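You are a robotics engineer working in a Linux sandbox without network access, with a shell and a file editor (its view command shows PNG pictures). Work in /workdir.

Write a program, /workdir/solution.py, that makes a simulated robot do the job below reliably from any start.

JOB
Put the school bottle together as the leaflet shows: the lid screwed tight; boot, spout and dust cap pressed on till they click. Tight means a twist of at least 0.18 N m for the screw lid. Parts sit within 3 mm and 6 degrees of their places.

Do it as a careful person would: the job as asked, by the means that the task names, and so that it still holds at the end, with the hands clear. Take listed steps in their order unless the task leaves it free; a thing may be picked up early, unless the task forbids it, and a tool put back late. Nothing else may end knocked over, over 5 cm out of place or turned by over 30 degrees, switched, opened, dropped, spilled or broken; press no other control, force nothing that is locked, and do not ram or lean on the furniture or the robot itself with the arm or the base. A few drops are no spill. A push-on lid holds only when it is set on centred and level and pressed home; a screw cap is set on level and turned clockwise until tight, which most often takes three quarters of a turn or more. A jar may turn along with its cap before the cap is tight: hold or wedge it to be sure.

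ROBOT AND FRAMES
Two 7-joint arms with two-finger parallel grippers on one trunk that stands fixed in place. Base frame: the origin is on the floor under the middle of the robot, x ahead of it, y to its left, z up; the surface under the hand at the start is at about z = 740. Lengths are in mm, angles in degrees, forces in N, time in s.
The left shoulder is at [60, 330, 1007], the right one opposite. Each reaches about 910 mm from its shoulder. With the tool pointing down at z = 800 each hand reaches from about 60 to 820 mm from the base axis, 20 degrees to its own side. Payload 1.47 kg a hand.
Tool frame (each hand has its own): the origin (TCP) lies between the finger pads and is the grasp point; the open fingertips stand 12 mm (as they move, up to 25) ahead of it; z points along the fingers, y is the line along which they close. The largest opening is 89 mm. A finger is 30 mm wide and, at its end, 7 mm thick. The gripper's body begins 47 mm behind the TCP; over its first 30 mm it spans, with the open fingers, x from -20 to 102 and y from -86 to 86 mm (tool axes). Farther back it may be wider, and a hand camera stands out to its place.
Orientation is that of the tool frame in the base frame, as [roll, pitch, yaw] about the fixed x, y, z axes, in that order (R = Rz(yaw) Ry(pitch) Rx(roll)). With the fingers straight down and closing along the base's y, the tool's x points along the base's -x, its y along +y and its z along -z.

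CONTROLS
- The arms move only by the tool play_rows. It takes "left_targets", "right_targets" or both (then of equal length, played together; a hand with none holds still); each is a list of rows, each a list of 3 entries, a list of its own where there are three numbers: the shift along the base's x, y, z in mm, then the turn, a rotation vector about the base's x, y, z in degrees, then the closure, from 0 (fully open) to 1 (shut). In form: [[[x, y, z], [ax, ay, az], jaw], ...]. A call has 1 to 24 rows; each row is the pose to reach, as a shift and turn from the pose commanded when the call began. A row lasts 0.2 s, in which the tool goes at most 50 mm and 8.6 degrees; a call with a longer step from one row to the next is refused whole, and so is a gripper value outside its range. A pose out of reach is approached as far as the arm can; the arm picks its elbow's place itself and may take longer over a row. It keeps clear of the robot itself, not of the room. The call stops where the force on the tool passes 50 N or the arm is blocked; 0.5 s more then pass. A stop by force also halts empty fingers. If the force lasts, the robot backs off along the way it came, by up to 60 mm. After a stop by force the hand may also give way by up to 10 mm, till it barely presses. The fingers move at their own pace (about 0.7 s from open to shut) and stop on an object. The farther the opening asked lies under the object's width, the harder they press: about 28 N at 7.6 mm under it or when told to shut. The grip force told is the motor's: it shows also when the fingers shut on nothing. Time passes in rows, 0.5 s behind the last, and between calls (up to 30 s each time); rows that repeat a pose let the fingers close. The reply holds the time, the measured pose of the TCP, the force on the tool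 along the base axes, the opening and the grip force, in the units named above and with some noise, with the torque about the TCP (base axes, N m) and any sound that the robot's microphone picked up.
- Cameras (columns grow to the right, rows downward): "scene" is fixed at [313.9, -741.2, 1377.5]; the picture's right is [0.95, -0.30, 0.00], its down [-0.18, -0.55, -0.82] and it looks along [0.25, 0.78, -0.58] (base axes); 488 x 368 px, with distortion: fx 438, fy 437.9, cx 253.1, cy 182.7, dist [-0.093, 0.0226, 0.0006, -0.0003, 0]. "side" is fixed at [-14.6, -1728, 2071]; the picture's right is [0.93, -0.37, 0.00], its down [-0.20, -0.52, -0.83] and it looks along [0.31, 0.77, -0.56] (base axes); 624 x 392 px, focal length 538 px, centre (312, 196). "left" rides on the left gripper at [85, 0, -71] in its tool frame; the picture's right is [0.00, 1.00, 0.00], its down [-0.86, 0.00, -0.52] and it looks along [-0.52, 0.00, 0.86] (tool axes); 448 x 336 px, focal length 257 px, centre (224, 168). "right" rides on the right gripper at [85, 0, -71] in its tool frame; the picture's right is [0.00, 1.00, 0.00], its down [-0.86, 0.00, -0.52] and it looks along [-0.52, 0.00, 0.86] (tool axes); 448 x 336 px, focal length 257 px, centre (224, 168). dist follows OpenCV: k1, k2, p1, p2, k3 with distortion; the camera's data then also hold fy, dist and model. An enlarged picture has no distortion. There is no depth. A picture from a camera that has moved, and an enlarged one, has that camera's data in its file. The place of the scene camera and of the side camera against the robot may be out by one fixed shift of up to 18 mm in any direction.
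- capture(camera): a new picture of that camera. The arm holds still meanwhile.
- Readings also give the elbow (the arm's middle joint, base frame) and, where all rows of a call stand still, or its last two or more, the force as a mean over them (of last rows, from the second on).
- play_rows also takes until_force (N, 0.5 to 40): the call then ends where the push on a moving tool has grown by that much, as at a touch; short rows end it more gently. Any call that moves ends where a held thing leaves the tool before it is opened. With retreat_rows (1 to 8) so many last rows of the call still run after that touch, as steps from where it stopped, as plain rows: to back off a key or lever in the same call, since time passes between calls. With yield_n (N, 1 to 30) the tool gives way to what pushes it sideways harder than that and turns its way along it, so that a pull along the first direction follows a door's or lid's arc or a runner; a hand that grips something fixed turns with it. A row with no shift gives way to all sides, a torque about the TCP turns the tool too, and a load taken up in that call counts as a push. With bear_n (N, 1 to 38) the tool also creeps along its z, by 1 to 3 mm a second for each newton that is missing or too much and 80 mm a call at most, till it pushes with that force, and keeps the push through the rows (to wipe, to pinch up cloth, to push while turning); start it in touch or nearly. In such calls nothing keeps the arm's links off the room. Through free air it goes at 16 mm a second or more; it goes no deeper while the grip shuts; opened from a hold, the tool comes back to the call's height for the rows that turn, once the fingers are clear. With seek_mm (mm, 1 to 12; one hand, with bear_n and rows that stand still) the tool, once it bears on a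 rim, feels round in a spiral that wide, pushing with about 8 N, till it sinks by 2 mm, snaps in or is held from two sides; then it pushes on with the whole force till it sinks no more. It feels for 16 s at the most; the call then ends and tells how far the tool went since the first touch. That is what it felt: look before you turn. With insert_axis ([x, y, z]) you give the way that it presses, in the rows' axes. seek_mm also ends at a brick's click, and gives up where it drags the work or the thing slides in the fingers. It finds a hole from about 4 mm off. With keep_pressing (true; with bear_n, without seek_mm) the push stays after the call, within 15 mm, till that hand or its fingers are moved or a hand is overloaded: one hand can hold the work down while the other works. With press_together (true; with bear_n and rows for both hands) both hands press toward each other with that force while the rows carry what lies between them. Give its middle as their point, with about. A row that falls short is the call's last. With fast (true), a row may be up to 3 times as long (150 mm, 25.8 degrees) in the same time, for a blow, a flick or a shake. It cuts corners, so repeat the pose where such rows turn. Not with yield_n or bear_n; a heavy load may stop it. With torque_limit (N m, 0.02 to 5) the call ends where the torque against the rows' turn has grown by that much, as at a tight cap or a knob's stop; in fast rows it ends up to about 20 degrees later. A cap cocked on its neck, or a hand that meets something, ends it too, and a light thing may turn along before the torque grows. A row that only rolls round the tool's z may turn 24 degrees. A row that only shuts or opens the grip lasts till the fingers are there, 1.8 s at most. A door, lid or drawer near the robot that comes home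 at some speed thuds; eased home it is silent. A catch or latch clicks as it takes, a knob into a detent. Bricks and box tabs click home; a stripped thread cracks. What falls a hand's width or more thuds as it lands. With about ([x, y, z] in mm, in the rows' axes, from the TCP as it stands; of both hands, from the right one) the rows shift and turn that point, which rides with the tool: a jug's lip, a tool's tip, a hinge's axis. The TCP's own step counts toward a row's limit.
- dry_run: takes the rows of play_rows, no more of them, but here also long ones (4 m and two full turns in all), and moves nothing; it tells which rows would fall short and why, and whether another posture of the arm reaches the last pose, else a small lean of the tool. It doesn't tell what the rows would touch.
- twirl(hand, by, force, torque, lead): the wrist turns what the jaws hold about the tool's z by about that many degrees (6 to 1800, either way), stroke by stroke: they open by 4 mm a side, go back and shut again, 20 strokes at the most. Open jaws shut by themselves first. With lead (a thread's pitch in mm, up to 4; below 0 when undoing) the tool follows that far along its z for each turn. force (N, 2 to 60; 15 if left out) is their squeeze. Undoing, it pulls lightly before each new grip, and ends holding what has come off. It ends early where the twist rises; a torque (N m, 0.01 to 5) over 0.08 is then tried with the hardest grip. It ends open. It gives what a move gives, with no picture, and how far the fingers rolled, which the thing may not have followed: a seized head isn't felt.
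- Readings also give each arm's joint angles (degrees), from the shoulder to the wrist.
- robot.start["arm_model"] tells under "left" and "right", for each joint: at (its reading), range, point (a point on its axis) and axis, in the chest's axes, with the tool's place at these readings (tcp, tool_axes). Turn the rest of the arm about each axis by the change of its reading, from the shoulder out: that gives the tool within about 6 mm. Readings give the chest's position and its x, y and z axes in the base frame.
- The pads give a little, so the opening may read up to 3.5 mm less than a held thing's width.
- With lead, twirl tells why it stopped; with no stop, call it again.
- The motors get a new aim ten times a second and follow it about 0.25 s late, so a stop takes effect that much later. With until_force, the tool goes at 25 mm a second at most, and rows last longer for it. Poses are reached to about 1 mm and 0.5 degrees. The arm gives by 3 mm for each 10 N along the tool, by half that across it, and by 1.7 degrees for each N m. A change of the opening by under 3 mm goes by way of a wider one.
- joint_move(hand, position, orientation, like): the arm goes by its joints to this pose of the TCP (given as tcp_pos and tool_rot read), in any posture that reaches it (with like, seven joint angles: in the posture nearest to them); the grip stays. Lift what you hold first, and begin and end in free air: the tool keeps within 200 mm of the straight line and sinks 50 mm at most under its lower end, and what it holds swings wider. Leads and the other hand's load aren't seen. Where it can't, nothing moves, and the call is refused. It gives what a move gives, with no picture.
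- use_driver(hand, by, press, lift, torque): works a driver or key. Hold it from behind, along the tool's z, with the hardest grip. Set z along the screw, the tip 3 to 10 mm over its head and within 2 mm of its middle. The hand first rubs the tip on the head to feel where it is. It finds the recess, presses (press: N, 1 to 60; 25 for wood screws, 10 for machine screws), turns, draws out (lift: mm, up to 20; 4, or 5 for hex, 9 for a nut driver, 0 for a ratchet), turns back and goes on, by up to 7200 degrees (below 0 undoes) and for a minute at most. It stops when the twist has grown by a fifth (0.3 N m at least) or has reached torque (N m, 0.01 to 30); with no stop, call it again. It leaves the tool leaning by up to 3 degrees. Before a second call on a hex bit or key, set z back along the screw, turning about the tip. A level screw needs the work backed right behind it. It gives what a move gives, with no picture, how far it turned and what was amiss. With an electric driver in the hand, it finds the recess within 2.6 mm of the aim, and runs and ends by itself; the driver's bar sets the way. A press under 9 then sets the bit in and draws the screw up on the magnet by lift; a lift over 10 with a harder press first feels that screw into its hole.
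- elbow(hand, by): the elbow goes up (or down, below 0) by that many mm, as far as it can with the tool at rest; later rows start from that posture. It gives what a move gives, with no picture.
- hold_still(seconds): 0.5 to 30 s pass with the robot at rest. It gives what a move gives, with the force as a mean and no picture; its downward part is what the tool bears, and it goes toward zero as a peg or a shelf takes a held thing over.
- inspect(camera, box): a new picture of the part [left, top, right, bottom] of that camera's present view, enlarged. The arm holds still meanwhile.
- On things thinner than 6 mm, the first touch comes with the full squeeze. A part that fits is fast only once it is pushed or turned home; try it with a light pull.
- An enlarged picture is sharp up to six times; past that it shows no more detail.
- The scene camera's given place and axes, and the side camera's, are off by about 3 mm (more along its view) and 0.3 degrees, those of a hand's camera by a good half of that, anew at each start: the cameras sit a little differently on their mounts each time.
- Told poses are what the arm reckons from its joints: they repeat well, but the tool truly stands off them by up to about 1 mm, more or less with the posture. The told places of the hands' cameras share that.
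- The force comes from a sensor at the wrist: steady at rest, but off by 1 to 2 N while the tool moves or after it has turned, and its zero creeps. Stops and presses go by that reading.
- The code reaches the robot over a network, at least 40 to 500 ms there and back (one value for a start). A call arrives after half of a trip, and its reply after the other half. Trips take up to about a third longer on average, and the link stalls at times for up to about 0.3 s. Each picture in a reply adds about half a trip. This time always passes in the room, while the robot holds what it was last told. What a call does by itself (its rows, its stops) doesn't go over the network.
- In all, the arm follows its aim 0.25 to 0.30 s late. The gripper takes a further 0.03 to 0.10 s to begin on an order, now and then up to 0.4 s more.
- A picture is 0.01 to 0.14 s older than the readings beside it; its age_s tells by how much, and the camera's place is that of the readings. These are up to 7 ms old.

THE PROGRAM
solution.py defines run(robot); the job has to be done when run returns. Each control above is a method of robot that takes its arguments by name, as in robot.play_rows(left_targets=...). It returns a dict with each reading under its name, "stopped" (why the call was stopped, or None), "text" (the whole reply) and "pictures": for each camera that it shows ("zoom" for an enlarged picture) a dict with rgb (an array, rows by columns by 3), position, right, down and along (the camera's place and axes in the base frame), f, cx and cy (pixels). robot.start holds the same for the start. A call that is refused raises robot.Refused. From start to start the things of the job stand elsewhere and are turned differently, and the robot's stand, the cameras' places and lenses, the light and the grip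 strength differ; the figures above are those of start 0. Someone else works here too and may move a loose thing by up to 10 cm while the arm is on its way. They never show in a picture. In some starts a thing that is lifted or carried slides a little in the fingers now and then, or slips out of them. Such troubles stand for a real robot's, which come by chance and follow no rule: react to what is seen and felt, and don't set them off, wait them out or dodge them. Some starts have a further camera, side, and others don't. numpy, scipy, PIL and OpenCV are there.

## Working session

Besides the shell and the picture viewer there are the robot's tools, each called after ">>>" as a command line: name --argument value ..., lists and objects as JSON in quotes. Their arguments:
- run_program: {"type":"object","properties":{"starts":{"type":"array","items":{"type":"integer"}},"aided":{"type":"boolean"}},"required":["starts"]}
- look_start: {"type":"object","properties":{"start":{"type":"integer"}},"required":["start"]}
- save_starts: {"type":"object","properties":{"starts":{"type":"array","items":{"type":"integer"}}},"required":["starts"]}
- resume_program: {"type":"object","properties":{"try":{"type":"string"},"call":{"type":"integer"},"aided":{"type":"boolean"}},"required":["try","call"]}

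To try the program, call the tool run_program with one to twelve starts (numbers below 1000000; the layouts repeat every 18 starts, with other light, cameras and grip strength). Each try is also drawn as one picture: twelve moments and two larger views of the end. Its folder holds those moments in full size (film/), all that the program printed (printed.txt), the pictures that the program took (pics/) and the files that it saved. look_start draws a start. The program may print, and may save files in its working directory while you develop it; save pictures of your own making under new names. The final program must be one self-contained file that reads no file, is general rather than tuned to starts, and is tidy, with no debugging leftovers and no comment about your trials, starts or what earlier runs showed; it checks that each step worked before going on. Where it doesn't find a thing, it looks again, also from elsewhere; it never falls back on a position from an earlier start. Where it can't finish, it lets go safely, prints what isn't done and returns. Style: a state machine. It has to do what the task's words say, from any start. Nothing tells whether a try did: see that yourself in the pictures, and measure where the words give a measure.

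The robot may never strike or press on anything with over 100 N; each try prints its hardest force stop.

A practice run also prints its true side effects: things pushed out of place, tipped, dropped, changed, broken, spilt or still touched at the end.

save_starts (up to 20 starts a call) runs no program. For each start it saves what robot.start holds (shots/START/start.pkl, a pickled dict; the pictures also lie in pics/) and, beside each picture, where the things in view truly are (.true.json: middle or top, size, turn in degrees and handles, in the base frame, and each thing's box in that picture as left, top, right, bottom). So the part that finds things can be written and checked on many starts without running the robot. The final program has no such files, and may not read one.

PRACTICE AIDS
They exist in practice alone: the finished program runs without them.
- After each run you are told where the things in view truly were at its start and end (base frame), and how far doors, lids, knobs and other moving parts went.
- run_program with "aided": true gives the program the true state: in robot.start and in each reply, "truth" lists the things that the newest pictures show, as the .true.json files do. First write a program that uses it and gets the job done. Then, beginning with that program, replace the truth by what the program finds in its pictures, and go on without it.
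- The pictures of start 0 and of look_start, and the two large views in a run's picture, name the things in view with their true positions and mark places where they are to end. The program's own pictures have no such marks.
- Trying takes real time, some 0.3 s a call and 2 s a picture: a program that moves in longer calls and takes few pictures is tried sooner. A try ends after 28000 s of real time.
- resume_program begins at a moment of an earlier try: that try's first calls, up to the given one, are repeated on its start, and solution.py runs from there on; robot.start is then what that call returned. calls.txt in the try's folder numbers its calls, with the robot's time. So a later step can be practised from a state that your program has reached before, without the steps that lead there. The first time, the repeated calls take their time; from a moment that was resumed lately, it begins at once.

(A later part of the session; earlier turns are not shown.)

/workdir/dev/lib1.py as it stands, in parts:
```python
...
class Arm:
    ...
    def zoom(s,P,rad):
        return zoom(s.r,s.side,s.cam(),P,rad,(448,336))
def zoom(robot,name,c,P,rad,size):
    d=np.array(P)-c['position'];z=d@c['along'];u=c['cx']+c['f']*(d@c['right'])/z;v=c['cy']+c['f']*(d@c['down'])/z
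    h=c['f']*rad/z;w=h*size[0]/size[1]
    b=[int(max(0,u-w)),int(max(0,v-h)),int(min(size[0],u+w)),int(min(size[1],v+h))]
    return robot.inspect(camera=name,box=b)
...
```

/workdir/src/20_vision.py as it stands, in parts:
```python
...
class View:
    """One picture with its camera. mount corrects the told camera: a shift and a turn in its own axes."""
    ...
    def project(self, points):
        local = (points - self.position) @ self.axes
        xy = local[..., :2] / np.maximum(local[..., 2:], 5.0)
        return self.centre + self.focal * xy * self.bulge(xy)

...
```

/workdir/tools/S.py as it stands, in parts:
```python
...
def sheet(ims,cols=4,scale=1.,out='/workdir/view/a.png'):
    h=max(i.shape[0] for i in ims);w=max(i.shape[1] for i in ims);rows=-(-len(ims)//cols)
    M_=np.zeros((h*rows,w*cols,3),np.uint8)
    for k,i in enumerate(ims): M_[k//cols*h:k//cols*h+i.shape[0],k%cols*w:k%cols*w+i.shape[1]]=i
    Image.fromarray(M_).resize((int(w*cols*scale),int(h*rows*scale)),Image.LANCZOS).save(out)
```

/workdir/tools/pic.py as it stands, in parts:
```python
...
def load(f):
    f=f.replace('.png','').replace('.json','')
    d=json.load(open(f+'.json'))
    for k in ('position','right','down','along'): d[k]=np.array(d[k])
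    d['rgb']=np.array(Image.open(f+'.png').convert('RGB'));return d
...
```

View /workdir/view/a.png

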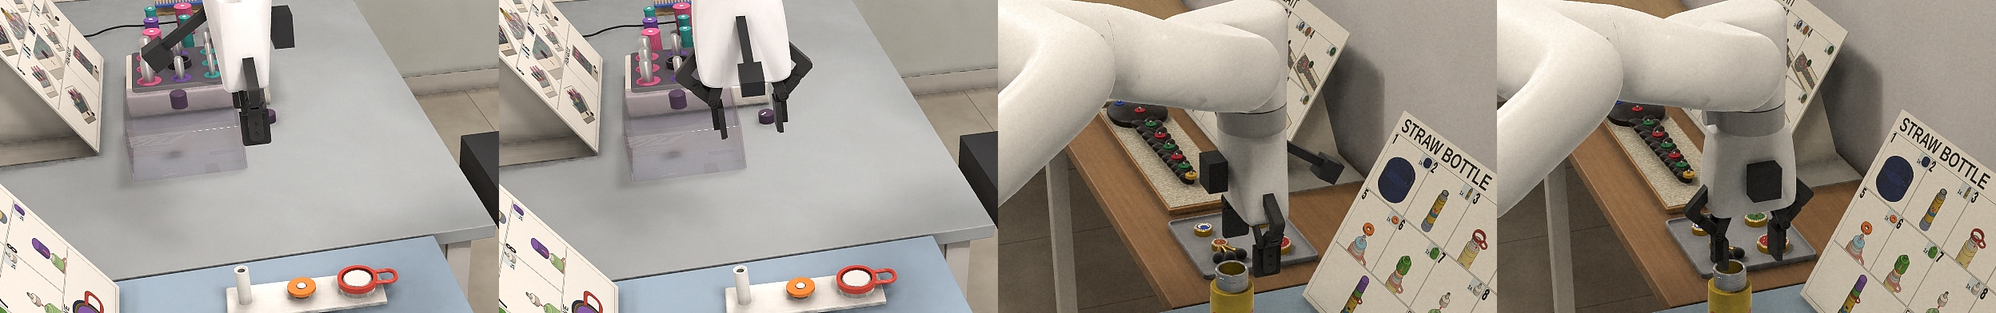

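```bash
cd /workdir; cat > tools/t3.py <<'E'
from S import *
import glob,pic,itertools
def tip(w): return 12+55*(np.cos(np.arcsin(w/110-.155))-.76)
def boxes(w):
    t=tip(w);h=w/2
    f=[(-15,15,h,h+8,t-18,t),(-16,16,h,h+14,t-42,t-18),(-16,16,h-4,h+26,t-58,t-42),(-18,18,0,h+43,-90,t-58)]
    return f+[(a,b,-d,-c,e,g) for a,b,c,d,e,g in f]+[(-25,25,-56,56,-90,-47),(-39,39,-56,56,-150,-90),(68,113,-16,16,-103,-62),(30,90,-7,7,-150,-85),(-63,-30,-23,23,-137,-85),(-45,45,-45,45,-295,-150)]
ims=[]
for f in sorted(glob.glob('/workdir/runs/011*/views.pkl'))[:2]:
    for d in pickle.load(open(f,'rb')):
        if d[0]=='hand':
            v=View(d[3]);im=cv2.resize(d[3]['rgb'],None,fx=2,fy=2,interpolation=cv2.INTER_CUBIC)
            for b in boxes(d[6]):
                P=np.array(list(itertools.product(b[:2],b[2:4],b[4:])))@d[5].T+d[4]
                cv2.polylines(im,[cv2.convexHull((v.project(P)*2).astype(np.int32))],True,(255,0,0))
            ims.append(im[:500,350:850] if len(ims)<2 else im[220:720,400:900])
for f in sorted(glob.glob('/workdir/runs/010*/pics/*zoom.png')):ims.append(pic.load(f)['rgb'])
sheet(ims[:4]+[ims[k] for k in (4,5,7,8)],4,.85)
E
cd tools; python3 t3.py
```

```text
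(no output)
```

View /workdir/view/a.png

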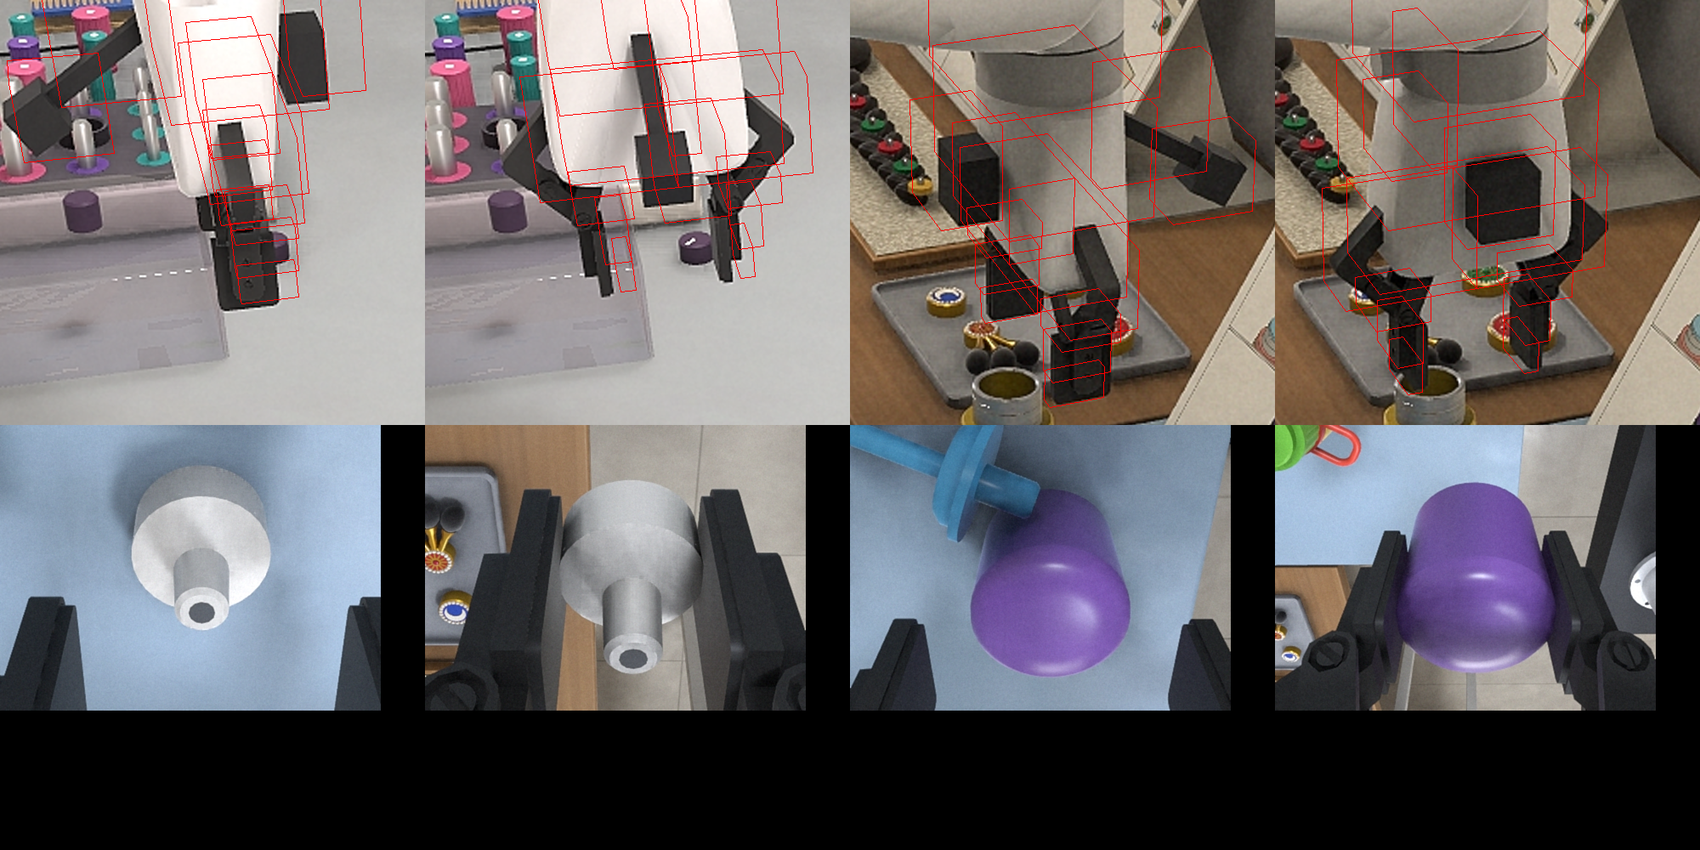

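```bash
cd /workdir && ls -la . src tools dev runs | head -100 && cat src/00_head.py src/10_parts.py
```

```text
.:
total 48
drwxr-xr-x 10 agent agent 4096 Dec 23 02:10 .
drwxr-xr-x 22 root  root  4096 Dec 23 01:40 ..
drwxr-xr-x  2 agent agent 4096 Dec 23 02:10 dev
drwxr-xr-x  2 agent agent 4096 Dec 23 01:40 pics
drwxr-xr-x 14 agent agent 4096 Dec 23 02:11 runs
drwxr-xr-x 38 agent agent 4096 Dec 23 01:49 shots
-rw-r--r--  1 agent agent 5469 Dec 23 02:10 solution.py
drwxr-xr-x  2 agent agent 4096 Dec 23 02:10 src
drwxr-xr-x  3 agent agent 4096 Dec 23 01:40 start0
drwxr-xr-x  2 agent agent 4096 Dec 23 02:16 tools
drwxr-xr-x  2 agent agent 4096 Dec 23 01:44 view

dev:
total 44
drwxr-xr-x  2 agent agent 4096 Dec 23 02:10 .
drwxr-xr-x 10 agent agent 4096 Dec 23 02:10 ..
-rw-r--r--  1 agent agent 1014 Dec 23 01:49 e1.py
-rw-r--r--  1 agent agent 1369 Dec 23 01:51 e2.py
-rw-r--r--  1 agent agent 2148 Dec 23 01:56 e3.py
-rw-r--r--  1 agent agent 1965 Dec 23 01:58 e4.py
-rw-r--r--  1 agent agent  785 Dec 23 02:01 e5.py
-rw-r--r--  1 agent agent 1839 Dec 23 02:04 e6.py
-rw-r--r--  1 agent agent 1445 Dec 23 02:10 e7.py
-rw-r--r--  1 agent agent 2609 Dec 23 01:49 lib0.py
-rw-r--r--  1 agent agent 4024 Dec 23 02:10 lib1.py

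runs:
total 56
drwxr-xr-x 14 agent agent 4096 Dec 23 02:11 .
drwxr-xr-x 10 agent agent 4096 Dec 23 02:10 ..
drwxr-xr-x  4 agent agent 4096 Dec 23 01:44 002_start0
drwxr-xr-x  4 agent agent 4096 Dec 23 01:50 004_start0
drwxr-xr-x  4 agent agent 4096 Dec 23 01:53 005_start7
drwxr-xr-x  4 agent agent 4096 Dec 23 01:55 006_start7
drwxr-xr-x  4 agent agent 4096 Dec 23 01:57 007_start7
drwxr-xr-x  4 agent agent 4096 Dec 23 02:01 008_start7
drwxr-xr-x  4 agent agent 4096 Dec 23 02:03 009_start7
drwxr-xr-x  4 agent agent 4096 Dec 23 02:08 010_start7
drwxr-xr-x  4 agent agent 4096 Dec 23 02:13 011_start16
drwxr-xr-x  4 agent agent 4096 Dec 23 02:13 011_start31
drwxr-xr-x  4 agent agent 4096 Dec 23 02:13 011_start35
drwxr-xr-x  4 agent agent 4096 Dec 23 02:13 011_start5

src:
total 28
drwxr-xr-x  2 agent agent  4096 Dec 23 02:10 .
drwxr-xr-x 10 agent agent  4096 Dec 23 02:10 ..
-rw-r--r--  1 agent agent  2419 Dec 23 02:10 00_head.py
-rw-r--r--  1 agent agent  1824 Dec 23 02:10 10_parts.py
-rw-r--r--  1 agent agent 11104 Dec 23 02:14 20_vision.py

tools:
total 52
drwxr-xr-x  2 agent agent 4096 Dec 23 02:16 .
drwxr-xr-x 10 agent agent 4096 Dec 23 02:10 ..
-rw-r--r--  1 agent agent 1403 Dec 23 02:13 S.py
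-rw-r--r--  1 agent agent 1873 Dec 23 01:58 colstat.py
-rw-r--r--  1 agent agent  681 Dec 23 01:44 mont.py
-rw-r--r--  1 agent agent  434 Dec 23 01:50 pic.py
-rwxr-xr-x  1 agent agent  263 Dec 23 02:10 pics.sh
-rw-r--r--  1 agent agent 2072 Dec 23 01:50 prof.py
-rw-r--r--  1 agent agent 1074 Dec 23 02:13 t1.py
-rw-r--r--  1 agent agent 4870 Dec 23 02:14 t2.py
-rw-r--r--  1 agent agent 1123 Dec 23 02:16 t3.py
-rw-r--r--  1 agent agent  711 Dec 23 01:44 truth.py
"""Puts the school bottle together: boot, carry ring, straw, sealing ring, lid, spout, dust cap.

Lengths are in mm, angles in degrees, forces in N and torques in N m, all in the base frame
unless a name says otherwise. Every part is a solid of revolution with a colour of its own;
its pose is the middle of its lower end and the direction of its axis.
"""
from dataclasses import dataclass, replace
from functools import cached_property

import cv2
import numpy as np
from scipy import ndimage
from scipy.spatial.transform import Rotation

TABLE_Z = 740.0
UP = np.array([0.0, 0.0, 1.0])


# ---------------------------------------------------------------- geometry

def unit(v):
    v = np.asarray(v, float)
    return v / np.maximum(np.linalg.norm(v, axis=-1, keepdims=True), 1e-9)


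def length(v):
    return np.linalg.norm(v, axis=-1)


def turned(rotvec):
    return Rotation.from_rotvec(np.array(rotvec, float), degrees=True).as_matrix()


def rotvec_of(matrix):
    return Rotation.from_matrix(matrix).as_rotvec(degrees=True)


def angle_between(a, b):
    return np.degrees(np.arccos(np.clip(np.sum(unit(a) * unit(b), axis=-1), -1, 1)))


def swing(a, b):
    """The shortest rotation vector that takes direction a to direction b."""
    return unit(np.cross(a, b)) * angle_between(a, b)


def bearing(angle):
    """The level unit vector(s) at that angle from the base's x."""
    angle = np.radians(angle)
    return np.stack([np.cos(angle), np.sin(angle), np.zeros_like(angle)], axis=-1)


def heading(v):
    return np.degrees(np.arctan2(v[..., 1], v[..., 0]))


def wrap(angle):
    return (angle + 180) % 360 - 180


def at_height(point, z):
    return np.array([point[0], point[1], z], float)


def across(axis):
    """Two unit vectors at right angles to the axis and to each other."""
    first = unit(np.cross(axis, np.eye(3)[np.argmin(np.abs(axis))]))
    return first, np.cross(axis, first)


@dataclass(frozen=True)
class Pose:
    foot: np.ndarray
    axis: np.ndarray
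    loop: np.ndarray = None  # the carry ring's loop points this way

    def point(self, height):
        return self.foot + np.multiply.outer(height, self.axis)

    def moved(self, rotation, shift):
        loop = None if self.loop is None else rotation @ self.loop
        return Pose(rotation @ self.foot + shift, rotation @ self.axis, loop)

    @property
    def tilt(self):
        return angle_between(self.axis, UP)


# ---------------------------------------------------------------- the parts

@dataclass(frozen=True)
class Colour:
    """A ray in the plane of log(red / green), log(blue / green), from the table's own tint."""
    hue: float
    spread: float
    strength: float


NAVY = Colour(100, 26, 0.40)
PURPLE = Colour(50, 22, 0.40)
RED = Colour(-15, 20, 0.72)
ORANGE = Colour(-51, 15, 0.85)
YELLOW = Colour(-77, 15, 0.70)
GREEN = Colour(-111, 20, 0.65)
SKY = Colour(162, 28, 0.36)
WHITE = Colour(-45, 60, 0.13)


@dataclass(frozen=True)
class Shape:
    """Convex pieces on one axis, each a list of (radius, height) circles."""
    name: str
    colour: Colour
    pieces: tuple
    bare: tuple = ()  # pieces of another colour
    bore: float = 0.0  # radius of a hole that one sees through

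    @cached_property
    def height(self):
        return max(z for piece in self.pieces + self.bare for _, z in piece)

    @cached_property
    def radius(self):
        return max(r for piece in self.pieces for r, _ in piece)


def drum(radius, low, high):
    return (radius, low), (radius, high)


BOOT = Shape("boot", NAVY, (drum(32, 0, 26),))
BOTTLE = Shape("bottle", YELLOW, (((26, 0), (28, 2), (28, 122)),), bare=(drum(20, 122, 146),))
RING = Shape("carry ring", RED, (drum(27, 0, 8),), bore=21.5)
STRAW = Shape("straw", SKY, (drum(3.9, 0, 121), ((13, 121), (16, 125), (16, 129)),
                             drum(20.5, 129, 132.5), ((5.8, 132.5), (5.8, 149), (4.8, 151))))
SEAL = Shape("sealing ring", ORANGE, (drum(19, 0, 4.5),), bore=7.0)
LID = Shape("lid", GREEN, (drum(25.8, 0, 25.5), drum(21, 25.5, 31), ((10, 31), (10, 40), (9, 41))))
SPOUT = Shape("spout", WHITE, (drum(14, 0, 13), ((14, 13), (5.5, 18)), ((5.5, 18), (5, 30), (4, 31))))
CAP = Shape("dust cap", PURPLE, (((25, 0), (25, 43), (23.5, 46.5), (20, 48)),))
```

```bash
cd /workdir && cat src/20_vision.py && cat tools/S.py tools/pic.py tools/truth.py tools/pics.sh
```

```text
# ---------------------------------------------------------------- pictures

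class View:
    """One picture with its camera. mount corrects the told camera: a shift and a turn in its own axes."""

    def __init__(self, picture, tint=None, mount=np.zeros(6)):
        self.rgb = np.asarray(picture["rgb"], np.float32)
        self.size = np.array(self.rgb.shape[1::-1])
        self.focal = np.array([picture["f"], picture.get("fy", picture["f"])])
        self.centre = np.array([picture["cx"], picture["cy"]]) - 0.5
        self.barrel = picture.get("dist", (0.0, 0.0))[:2]
        self.told_position = np.asarray(picture["position"], float)
        self.told_axes = np.column_stack([picture[k] for k in ("right", "down", "along")])
        self.hidden = np.zeros(self.rgb.shape[:2], np.uint8)
        self.maps = {}
        self.remount(mount)
        self.tint = self.table_tint() if tint is None else tint

    def remount(self, mount):
        self.position = self.told_position + self.told_axes @ mount[:3]
        self.axes = self.told_axes @ turned(mount[3:])

    def bulge(self, xy):
        r2 = np.minimum(np.sum(xy * xy, axis=-1, keepdims=True), 1.0)
        return 1 + self.barrel[0] * r2 + self.barrel[1] * r2 * r2

    def project(self, points):
        local = (points - self.position) @ self.axes
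        xy = local[..., :2] / np.maximum(local[..., 2:], 5.0)
        return self.centre + self.focal * xy * self.bulge(xy)

    def on_level(self, pixels, z):
        """Where the pixels' rays meet the level z."""
        xy = (np.asarray(pixels, float) - self.centre) / self.focal
        xy = xy / self.bulge(xy / self.bulge(xy))
        rays = xy @ self.axes[:, :2].T + self.axes[:, 2]
        return self.position + rays * (z - self.position[2]) / np.minimum(rays[..., 2:], -1e-3)

    def scale(self, point):
        """Pixels to the mm at a point."""
        return self.focal[0] / max((point - self.position) @ self.axes[:, 2], 5.0)

    def shows(self, pixels, margin=2):
        inside = np.all((pixels >= margin) & (pixels <= self.size - 1 - margin), axis=-1)
        return inside & (sample(self.hidden, pixels, order=0) == 0)

    def hull_mask(self, clouds):
        """The pixels that the convex hulls of some clouds of points cover."""
        mask = np.zeros(self.rgb.shape[:2], np.uint8)
        for cloud in clouds:
            pixels = np.clip(self.project(cloud.reshape(-1, 3)), -2000, 2000)
            cv2.fillConvexPoly(mask, cv2.convexHull(np.round(pixels * 8).astype(np.int32)), 1, shift=3)
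        return mask

    @cached_property
    def logs(self):
        """log(red / green), log(blue / green) and log(green) of each pixel."""
        logs = np.log(cv2.GaussianBlur(self.rgb, (0, 0), 0.9) + 8)
        return np.dstack([logs[..., 0] - logs[..., 1], logs[..., 2] - logs[..., 1], logs[..., 1]])

    def table_tint(self):
        """The usual colour of the table ahead of the robot, in this camera."""
        grid = np.mgrid[430:720:6, -200:200:6, TABLE_Z:TABLE_Z + 1].reshape(3, -1).T
        pixels = self.project(grid)
        columns, rows = np.round(pixels[self.shows(pixels)]).astype(int).T
        return np.median(self.logs[rows, columns] if len(rows) > 50 else self.logs.reshape(-1, 3), axis=0)

    def likeness(self, colour):
        """How much each pixel has that colour, from 0 to 1."""
        if colour not in self.maps:
            red, blue, light = np.moveaxis(self.logs - self.tint.astype(np.float32), -1, 0)
            strength = np.hypot(red, blue)
            off_hue = np.abs(wrap(np.degrees(np.arctan2(blue, red)) - colour.hue))
            like = np.clip(strength / colour.strength, 0, 1) * np.clip(3.5 - 3 * off_hue / colour.spread, 0, 1)
            if colour is WHITE:
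                like = self.whiteness(red, blue, light)
            self.maps[colour] = like.astype(np.float32)
        return self.maps[colour]

    def whiteness(self, red, blue, light):
        """White differs little from the pale table, so it is judged against what lies around it."""
        plain = (np.hypot(red - 0.06, blue + 0.06) < 0.26) & (light > -0.8)
        cell = int(np.clip(9 * self.scale(self.on_level(self.size / 2, TABLE_Z)), 3, 40))

        def above_surroundings(channel):
            filled = np.where(plain, channel, np.median(channel[plain]) if plain.any() else 0.0)
            coarse = ndimage.percentile_filter(filled[cell // 2::cell, cell // 2::cell], 40, 11, mode="reflect")
            return channel - cv2.resize(coarse, channel.shape[::-1])

        warmer, brighter = above_surroundings((red - blue) / 2), above_surroundings(light)
        return plain * np.clip(warmer / 0.11 + np.maximum(brighter, 0) / 0.5, 0, 1)


def sample(image, pixels, order=1):
    return ndimage.map_coordinates(image, [pixels[..., 1], pixels[..., 0]], order=order, mode="nearest")


def circles(piece, pose, count=72):
    """Points on a piece's circles: circle by point by xyz."""
    first, second = across(pose.axis)
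    around = np.linspace(0, 2 * np.pi, count, endpoint=False)
    spokes = np.outer(np.cos(around), first) + np.outer(np.sin(around), second)
    return np.array([pose.point(z) + r * spokes for r, z in piece])


def silhouette(view, shape, pose):
    mask = view.hull_mask(circles(piece, pose) for piece in shape.pieces)
    if shape.bore:
        low, high = (view.hull_mask([rim]) for rim in circles(drum(shape.bore, 0, shape.height), pose))
        mask &= 1 - (low & high)
    return mask & (1 - view.hull_mask(circles(piece, pose) for piece in shape.bare))


def outline(view, shape, pose):
    """Points of the part that lie on its visible outline, with the outline's outward normals in the picture."""
    points, tangents = [], []
    to_camera = view.position - pose.foot
    rise = to_camera @ pose.axis
    aside = to_camera - rise * pose.axis
    bore = (drum(shape.bore, 0, shape.height),) if shape.bore else ()
    for piece in shape.pieces + bore:
        for circle in piece:
            rim = circles([circle], pose, int(np.clip(5 * circle[0], 24, 120)))[0]
            points.append(rim)
            tangents.append(np.cross(pose.axis, rim - pose.foot))
        for (r0, z0), (r1, z1) in zip(piece, piece[1:]):
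            facing = (r0 + (r1 - r0) * (rise - z0) / (z1 - z0)) / max(length(aside), 1e-6)
            if abs(facing) < 1:
                share = np.linspace(0, 1, int(np.clip((z1 - z0) / 1.3, 1, 40)) + 2)[1:-1, None]
                for side in (-1, 1):
                    spoke = facing * unit(aside) + side * np.sqrt(1 - facing ** 2) * np.cross(pose.axis, unit(aside))
                    low, high = pose.point(z0) + r0 * spoke, pose.point(z1) + r1 * spoke
                    points.append(low + share * (high - low))
                    tangents.append(np.tile(high - low, (len(share), 1)))
    points, tangents = np.vstack(points), unit(np.vstack(tangents))
    pixels = view.project(points)
    normals = unit(view.project(points + 0.1 * tangents) - pixels)[:, ::-1] * [1, -1]
    mask = silhouette(view, shape, pose).astype(np.float32)
    fall = sample(mask, pixels - 1.5 * normals) - sample(mask, pixels + 1.5 * normals)
    keep = (np.abs(fall) > 0.6) & view.shows(pixels, 4)
    return points[keep], (normals * np.sign(fall)[:, None])[keep]


def find_edges(view, colour, pixels, normals, reach):
    """How far along each normal the colour ends, and whether it does so clearly."""
    steps = np.arange(-reach - 4, reach + 4.1, 0.5)
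    tracks = pixels[:, None] + steps[:, None] * normals[:, None]
    like = sample(view.likeness(colour), tracks)
    fall = ndimage.correlate1d(like, np.r_[np.ones(6), 0, 0, 0, -np.ones(6)] / 6, axis=1, mode="nearest")
    best = np.argmax(fall * (np.abs(steps) <= reach) * (1 - 0.3 * (steps / reach) ** 2), axis=1)
    rows = np.arange(len(pixels))
    clear = (fall[rows, best] > 0.25) & view.shows(tracks[rows, best])
    rgb = np.stack([sample(view.rgb[..., k], tracks) for k in range(3)], axis=-1)
    slope = length(ndimage.gaussian_filter1d(rgb, 1.6, axis=1, order=1))
    peak = np.clip(np.argmax(slope * (np.abs(steps - steps[best, None]) <= 1.5), axis=1), 1, len(steps) - 2)
    before, top, after = (slope[rows, peak + k] for k in (-1, 0, 1))
    between = np.clip(0.5 * (after - before) / np.maximum(2 * top - before - after, 1e-6), -1, 1)
    return steps[peak] + 0.5 * between, clear


@dataclass
class Fit:
    pose: Pose
    values: np.ndarray
    quality: float  # the share of the visible outline that was found in its place
    count: int  # outline points in view


def fit_outline(views, shape, pose_of, spreads, reaches=(30, 20, 12, 7, 4, 3, 3), prepare=None):
    """Finds the values for which pose_of(values) puts the part's outline on its edges in all views.

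    spreads tells how far each value is expected to stray from zero. prepare(values), if given,
    is called before the views are used, so that values may also belong to the cameras.
    """
    spreads = np.asarray(spreads, float)
    values = np.zeros(len(spreads))

    def posed(trial):
        if prepare:
            prepare(trial)
        return pose_of(trial)

    quality, count = 0.0, 0
    for reach in reaches:
        pose, matches, count = posed(values), [], 0
        for view in views:
            points, normals = outline(view, shape, pose)
            count += len(points)
            if len(points):
                pixels = view.project(points)
                offsets, clear = find_edges(view, shape.colour, pixels, normals, reach)
                edges = pixels + offsets[:, None] * normals
                matches.append((view, points[clear] - pose.foot, normals[clear], edges[clear]))
        if sum(len(match[1]) for match in matches) < 12:
            return Fit(pose, values, 0.0, count)

        def misses(trial):
            new = posed(trial)
            rotation = turned(swing(pose.axis, new.axis))
            return np.concatenate([np.sum((view.project(new.foot + arms @ rotation.T) - edges) * normals, axis=1)
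                                   for view, arms, normals, edges in matches])

        miss = misses(values)
        slopes = np.column_stack([(misses(values + step) - miss) / 0.01 for step in 0.01 * np.eye(len(values))])
        change = np.zeros(len(values))
        for width in (1.0, 0.5, 0.3, 0.2, 0.2):
            weights = 0.1 / (1 + ((miss + slopes @ change) / (width * reach + 0.3)) ** 2) ** 2
            normal = slopes.T @ (slopes * weights[:, None]) + np.diag(spreads ** -2.0)
            change = -np.linalg.solve(normal, slopes.T @ (weights * miss) + values / spreads ** 2)
        values = values + change
        quality = np.sum(np.abs(misses(values)) < 1.6) / count
    return Fit(posed(values), values, quality, count)


def loosened(pose, pivot, frame=np.eye(3)):
    """pose_of for three shifts along a frame's axes and three turns about them, around a height on the part."""
    middle = pose.point(pivot)

    def pose_of(values):
        rotation = turned(frame @ values[3:6])
        return pose.moved(rotation, middle - rotation @ middle + frame @ values[:3])

    return pose_of


import glob,sys,types
_src=''.join(open(f).read() for f in sorted(glob.glob('/workdir/src/*.py')))
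open('/tmp/sol_mod.py','w').write(_src);sys.path.insert(0,'/tmp')
from sol_mod import *
import sol_mod as M
import pickle,time,json
from PIL import Image
np.set_printoptions(precision=2,suppress=True,linewidth=200)
SH={'bottle boot':BOOT,'carry ring':RING,'sealing ring':SEAL,'screw lid':LID,'drinking spout':SPOUT,'dust cap':CAP,'drinking straw':STRAW,'school bottle':BOTTLE}
def overlay(view,shape,pose,like=False,text=''):
    im=view.rgb.astype(np.uint8).copy()
    if like: im=np.repeat((view.likeness(shape.colour)*255).astype(np.uint8)[...,None],3,2)
    if pose is not None:
        pts,n=outline(view,shape,pose)
        if len(pts):
            px=view.project(pts);off,ok=find_edges(view,shape.colour,px,n,3)
            for p,o,k in zip(px,off,ok): cv2.circle(im,tuple(int(round(x)) for x in p),1,(0,255,0) if k and abs(o)<1.6 else (255,0,0),-1)
    cv2.putText(im,text,(3,14),0,.5,(255,0,0),1)
    return im
def sheet(ims,cols=4,scale=1.,out='/workdir/view/a.png'):
    h=max(i.shape[0] for i in ims);w=max(i.shape[1] for i in ims);rows=-(-len(ims)//cols)
    M_=np.zeros((h*rows,w*cols,3),np.uint8)
    for k,i in enumerate(ims): M_[k//cols*h:k//cols*h+i.shape[0],k%cols*w:k%cols*w+i.shape[1]]=i
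    Image.fromarray(M_).resize((int(w*cols*scale),int(h*rows*scale)),Image.LANCZOS).save(out)
import json,numpy as np,cv2
from PIL import Image
def load(f):
    f=f.replace('.png','').replace('.json','')
    d=json.load(open(f+'.json'))
    for k in ('position','right','down','along'): d[k]=np.array(d[k])
    d['rgb']=np.array(Image.open(f+'.png').convert('RGB'));return d
def proj(c,P):
    d=np.asarray(P)-c['position'];z=d@c['along']
    return np.stack([c['cx']+c['f']*(d@c['right'])/z,c['cy']+c['f']*(d@c['down'])/z],-1)
import json,glob,pickle,sys
def truth(s):
    d={}
    for f in glob.glob(f'/workdir/shots/{s}/pics/*.true.json'):
        for t in json.load(open(f))['things']:
            d[t['name']]=t
    return d
if __name__=='__main__':
  for s in range(18):
    st=pickle.load(open(f'shots/{s}/start.pkl','rb'))
    print('==',s,list(st['pictures']),st['left_tcp_pos'],st['right_tcp_pos'],st['chest position'],st['pictures']['scene']['position'])
    for n,t in sorted(truth(s).items()):
        if n.split()[-1] in ('boot','ring','straw','bottle','lid','spout','cap','stand'):
            print('  ',n[:8],*[int(x) for x in t['centre']],'|',*[int(x) for x in t['size']],'|',int(t['yaw']),t['tilt'],end=';')
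    print()
#!/bin/bash
# pics.sh run from to pattern cols scale
cd /workdir; rm -f view/a.png; d=$(ls -d runs/$1* | head -1)
python3 tools/mont.py view/a.png ${5:-4} ${6:-1.0} $(ls $d/pics/*.png | grep -E "${4:-.}" | awk -F/ -v a=$2 -v b=$3 '{n=$4+0; if(n>=a&&n<=b)print}')
```

```bash
cd /workdir && cat dev/lib1.py && cat dev/e7.py && nproc && free -g
```

```text
import numpy as np, time, pickle
from scipy.spatial.transform import Rotation as Rot
np.set_printoptions(precision=2,suppress=True,linewidth=200)
def Rz(d): return Rot.from_euler('z',d,degrees=True).as_matrix()
def Ry(d): return Rot.from_euler('y',d,degrees=True).as_matrix()
def Rx(d): return Rot.from_euler('x',d,degrees=True).as_matrix()
def rv(M): return Rot.from_matrix(M).as_rotvec(degrees=True)
def rm(v): return Rot.from_rotvec(np.array(v,float),degrees=True).as_matrix()
DOWN=np.diag([1.,-1,-1])
def down(yaw=0): return Rz(yaw)@DOWN
def tip(w): return 12+55*(np.cos(np.arcsin(w/110-.155))-.76)
class Arm:
    def __init__(s,robot,side):
        s.r=robot;s.side=side
        s.read(robot.start if side+'_tcp_pos' in robot.start else robot.hold_still(seconds=.5));s.cp=s.p.copy();s.cR=s.R.copy();s.jaw=1. if s.last[side+'_grip_force']>3 else max(0,1-s.w/88.8)
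    def read(s,r):
        s.last=r
        s.p=np.array(r[s.side+'_tcp_pos'],float);s.R=Rot.from_euler('xyz',r[s.side+'_tool_rot'],degrees=True).as_matrix()
        s.w=r[s.side+'_width'];s.F=np.array(r[s.side+'_contact_force']);s.T=np.array(r[s.side+'_ft_torque']);s.q=r[s.side+'_joint angles']
    def sync(s): s.cp=s.p.copy();s.cR=s.R.copy()
    def rows(s,rows,**kw):
        r=s.r.play_rows(**{s.side+'_targets':rows},**kw);s.read(r);s.sync();return r
    def go(s,p=None,R=None,jaw=None,step=45,turn=8,hold=0,w=None,**kw):
        p=s.cp if p is None else np.array(p,float);R=s.cR if R is None else R
        if jaw is not None:s.jaw=jaw
        d=p-s.cp
        if w is None:w=rv(R@s.cR.T)
        else: w=np.array(w,float);R=rm(w)@s.cR
        n=max(1,int(np.ceil(max(np.linalg.norm(d)/step,np.linalg.norm(w)/turn))))
        ks=list(range(1,n+1))+[n]*hold;k0=0
        while ks:
            c,ks=ks[:24],ks[24:]
            rows=[[(d*(k-k0)/n).tolist(),(w*(k-k0)/n).tolist(),s.jaw] for k in c];k0=c[-1]
            r=s.r.play_rows(**{s.side+'_targets':rows},**kw);s.read(r)
            if r['stopped'] or 'bear_n' in kw or 'out of reach' in r['text']:
                s.sync();return r
        s.cp=p.copy();s.cR=R.copy();return r
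    def yaw(s,y,p=None):
        cur=np.degrees(np.arctan2(s.cR[1,0],s.cR[0,0]));sg=1 if s.side=='left' else -1
        q=(s.q[6]+sg*(y-cur)+180)%360-180
        s.go(p,w=[0,0,sg*(q-s.q[6])])
    def up(s,z): return s.go([s.cp[0],s.cp[1],z])
    def fix(s,p,R):
        for i in range(2):
            s.go(s.cp+(np.array(p)-s.p),R@s.R.T@s.cR)
            print('  fix',s.p-p,rv(s.R@R.T))
    def grip(s,w): return s.go(jaw=float(np.clip(1-w/88.8,0,1)))
    def show(s,tag=''):
        extra=[l for l in s.last['text'].split('\n') if not l.startswith(('left_','right_','chest','clock','left joints','right joints'))]
        print(tag,s.last['clock'],s.p,s.last[s.side+'_tool_rot'],'w',s.w,'g',s.last[s.side+'_grip_force'],'F',s.F,'T',s.T,[e[:90] for e in extra if e.startswith('stopped')],[e for e in extra if not e.startswith('stopped')])
    def cam(s):
        C=np.array([[0,1,0],[-.8555,0,-.5178],[-.5178,0,.8555]])
        return dict(position=s.p+s.R@[85,0,-71],right=s.R@C[0],down=s.R@C[1],along=s.R@C[2],f=257.4,cx=224,cy=168)
    def zoom(s,P,rad):
        return zoom(s.r,s.side,s.cam(),P,rad,(448,336))
def zoom(robot,name,c,P,rad,size):
    d=np.array(P)-c['position'];z=d@c['along'];u=c['cx']+c['f']*(d@c['right'])/z;v=c['cy']+c['f']*(d@c['down'])/z
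    h=c['f']*rad/z;w=h*size[0]/size[1]
    b=[int(max(0,u-w)),int(max(0,v-h)),int(min(size[0],u+w)),int(min(size[1],v+h))]
    return robot.inspect(camera=name,box=b)
def szoom(robot,P,rad,name='scene'):
    c=robot.capture(camera=name)['pictures'][name]
    return zoom(robot,name,c,P,rad,c['rgb'].shape[1::-1])
def tr(r): return {t['name']:t for t in r['truth']}
def truth(robot,*names):
    T={}
    for c in ('scene','left','right','side'):
        T.update(tr(robot.capture(camera=c)))
        if all(n in T for n in names):break
    for n in names: print('   T',n,*[T[n][k] for k in ('centre','yaw','tilt','foot_top_z') if n in T])
    return T
def run(robot):
    T=tr(robot.start);L=Arm(robot,'left');R=Arm(robot,'right');out=[]
    L.go([300,400,1050]);R.go([300,-400,1050])
    for A,y in ((L,-90),(R,90)):
        A.yaw(y,[550,-y*1.5,1100]);out.append(('wide',A.side,None,robot.capture(camera=A.side)['pictures'][A.side],A.p,A.R,A.w))
        for n,rad in (('bottle boot',40),('carry ring',40),('sealing ring',26),('screw lid',36),('drinking spout',26),('dust cap',40),('drinking straw',60),('school bottle',70)):
            if n not in T: continue
            c=np.array(T[n]['centre'])
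            if n=='carry ring': c=c-14*Rz(T[n]['yaw'])[:,0]
            if (c[1]>0)!=(A is L) or np.hypot(c[0]-60,abs(c[1])-330)>670:continue
            az=np.degrees(np.arctan2(c[1]-(330 if A is L else -330),c[0]-60))
            free=np.hypot(*(c-T['school bottle']['centre'])[:2])>150
            for k,(dy,z,off) in enumerate(((-135,930,40),(-135,840,10),(-15,840,10),(105,840,10),(105,980,-20))):
                if not free:z=max(z,925)
                p=c-off*Rz(az+dy)[:,0]
                A.yaw(az+dy,[p[0],p[1],z]);r=A.zoom(c,rad)
                out.append((n,A.side,T[n],r['pictures']['zoom'],A.p,A.R,A.w))
        A.up(1050);A.yaw(0,[300,400 if A is L else -400,1050])
    for y in (0,90):
        R.yaw(y,[550,-100,1000]);out.append(('hand','scene',None,szoom(robot,R.p+[0,0,110],170,'side')['pictures']['zoom'],R.p,R.R,R.w));R.grip(58)
    pickle.dump(out,open('views.pkl','wb'))
2
               total        used        free      shared  buff/cache   available
Mem:               3           0           3           0           0           3
Swap:              0           0           0
```

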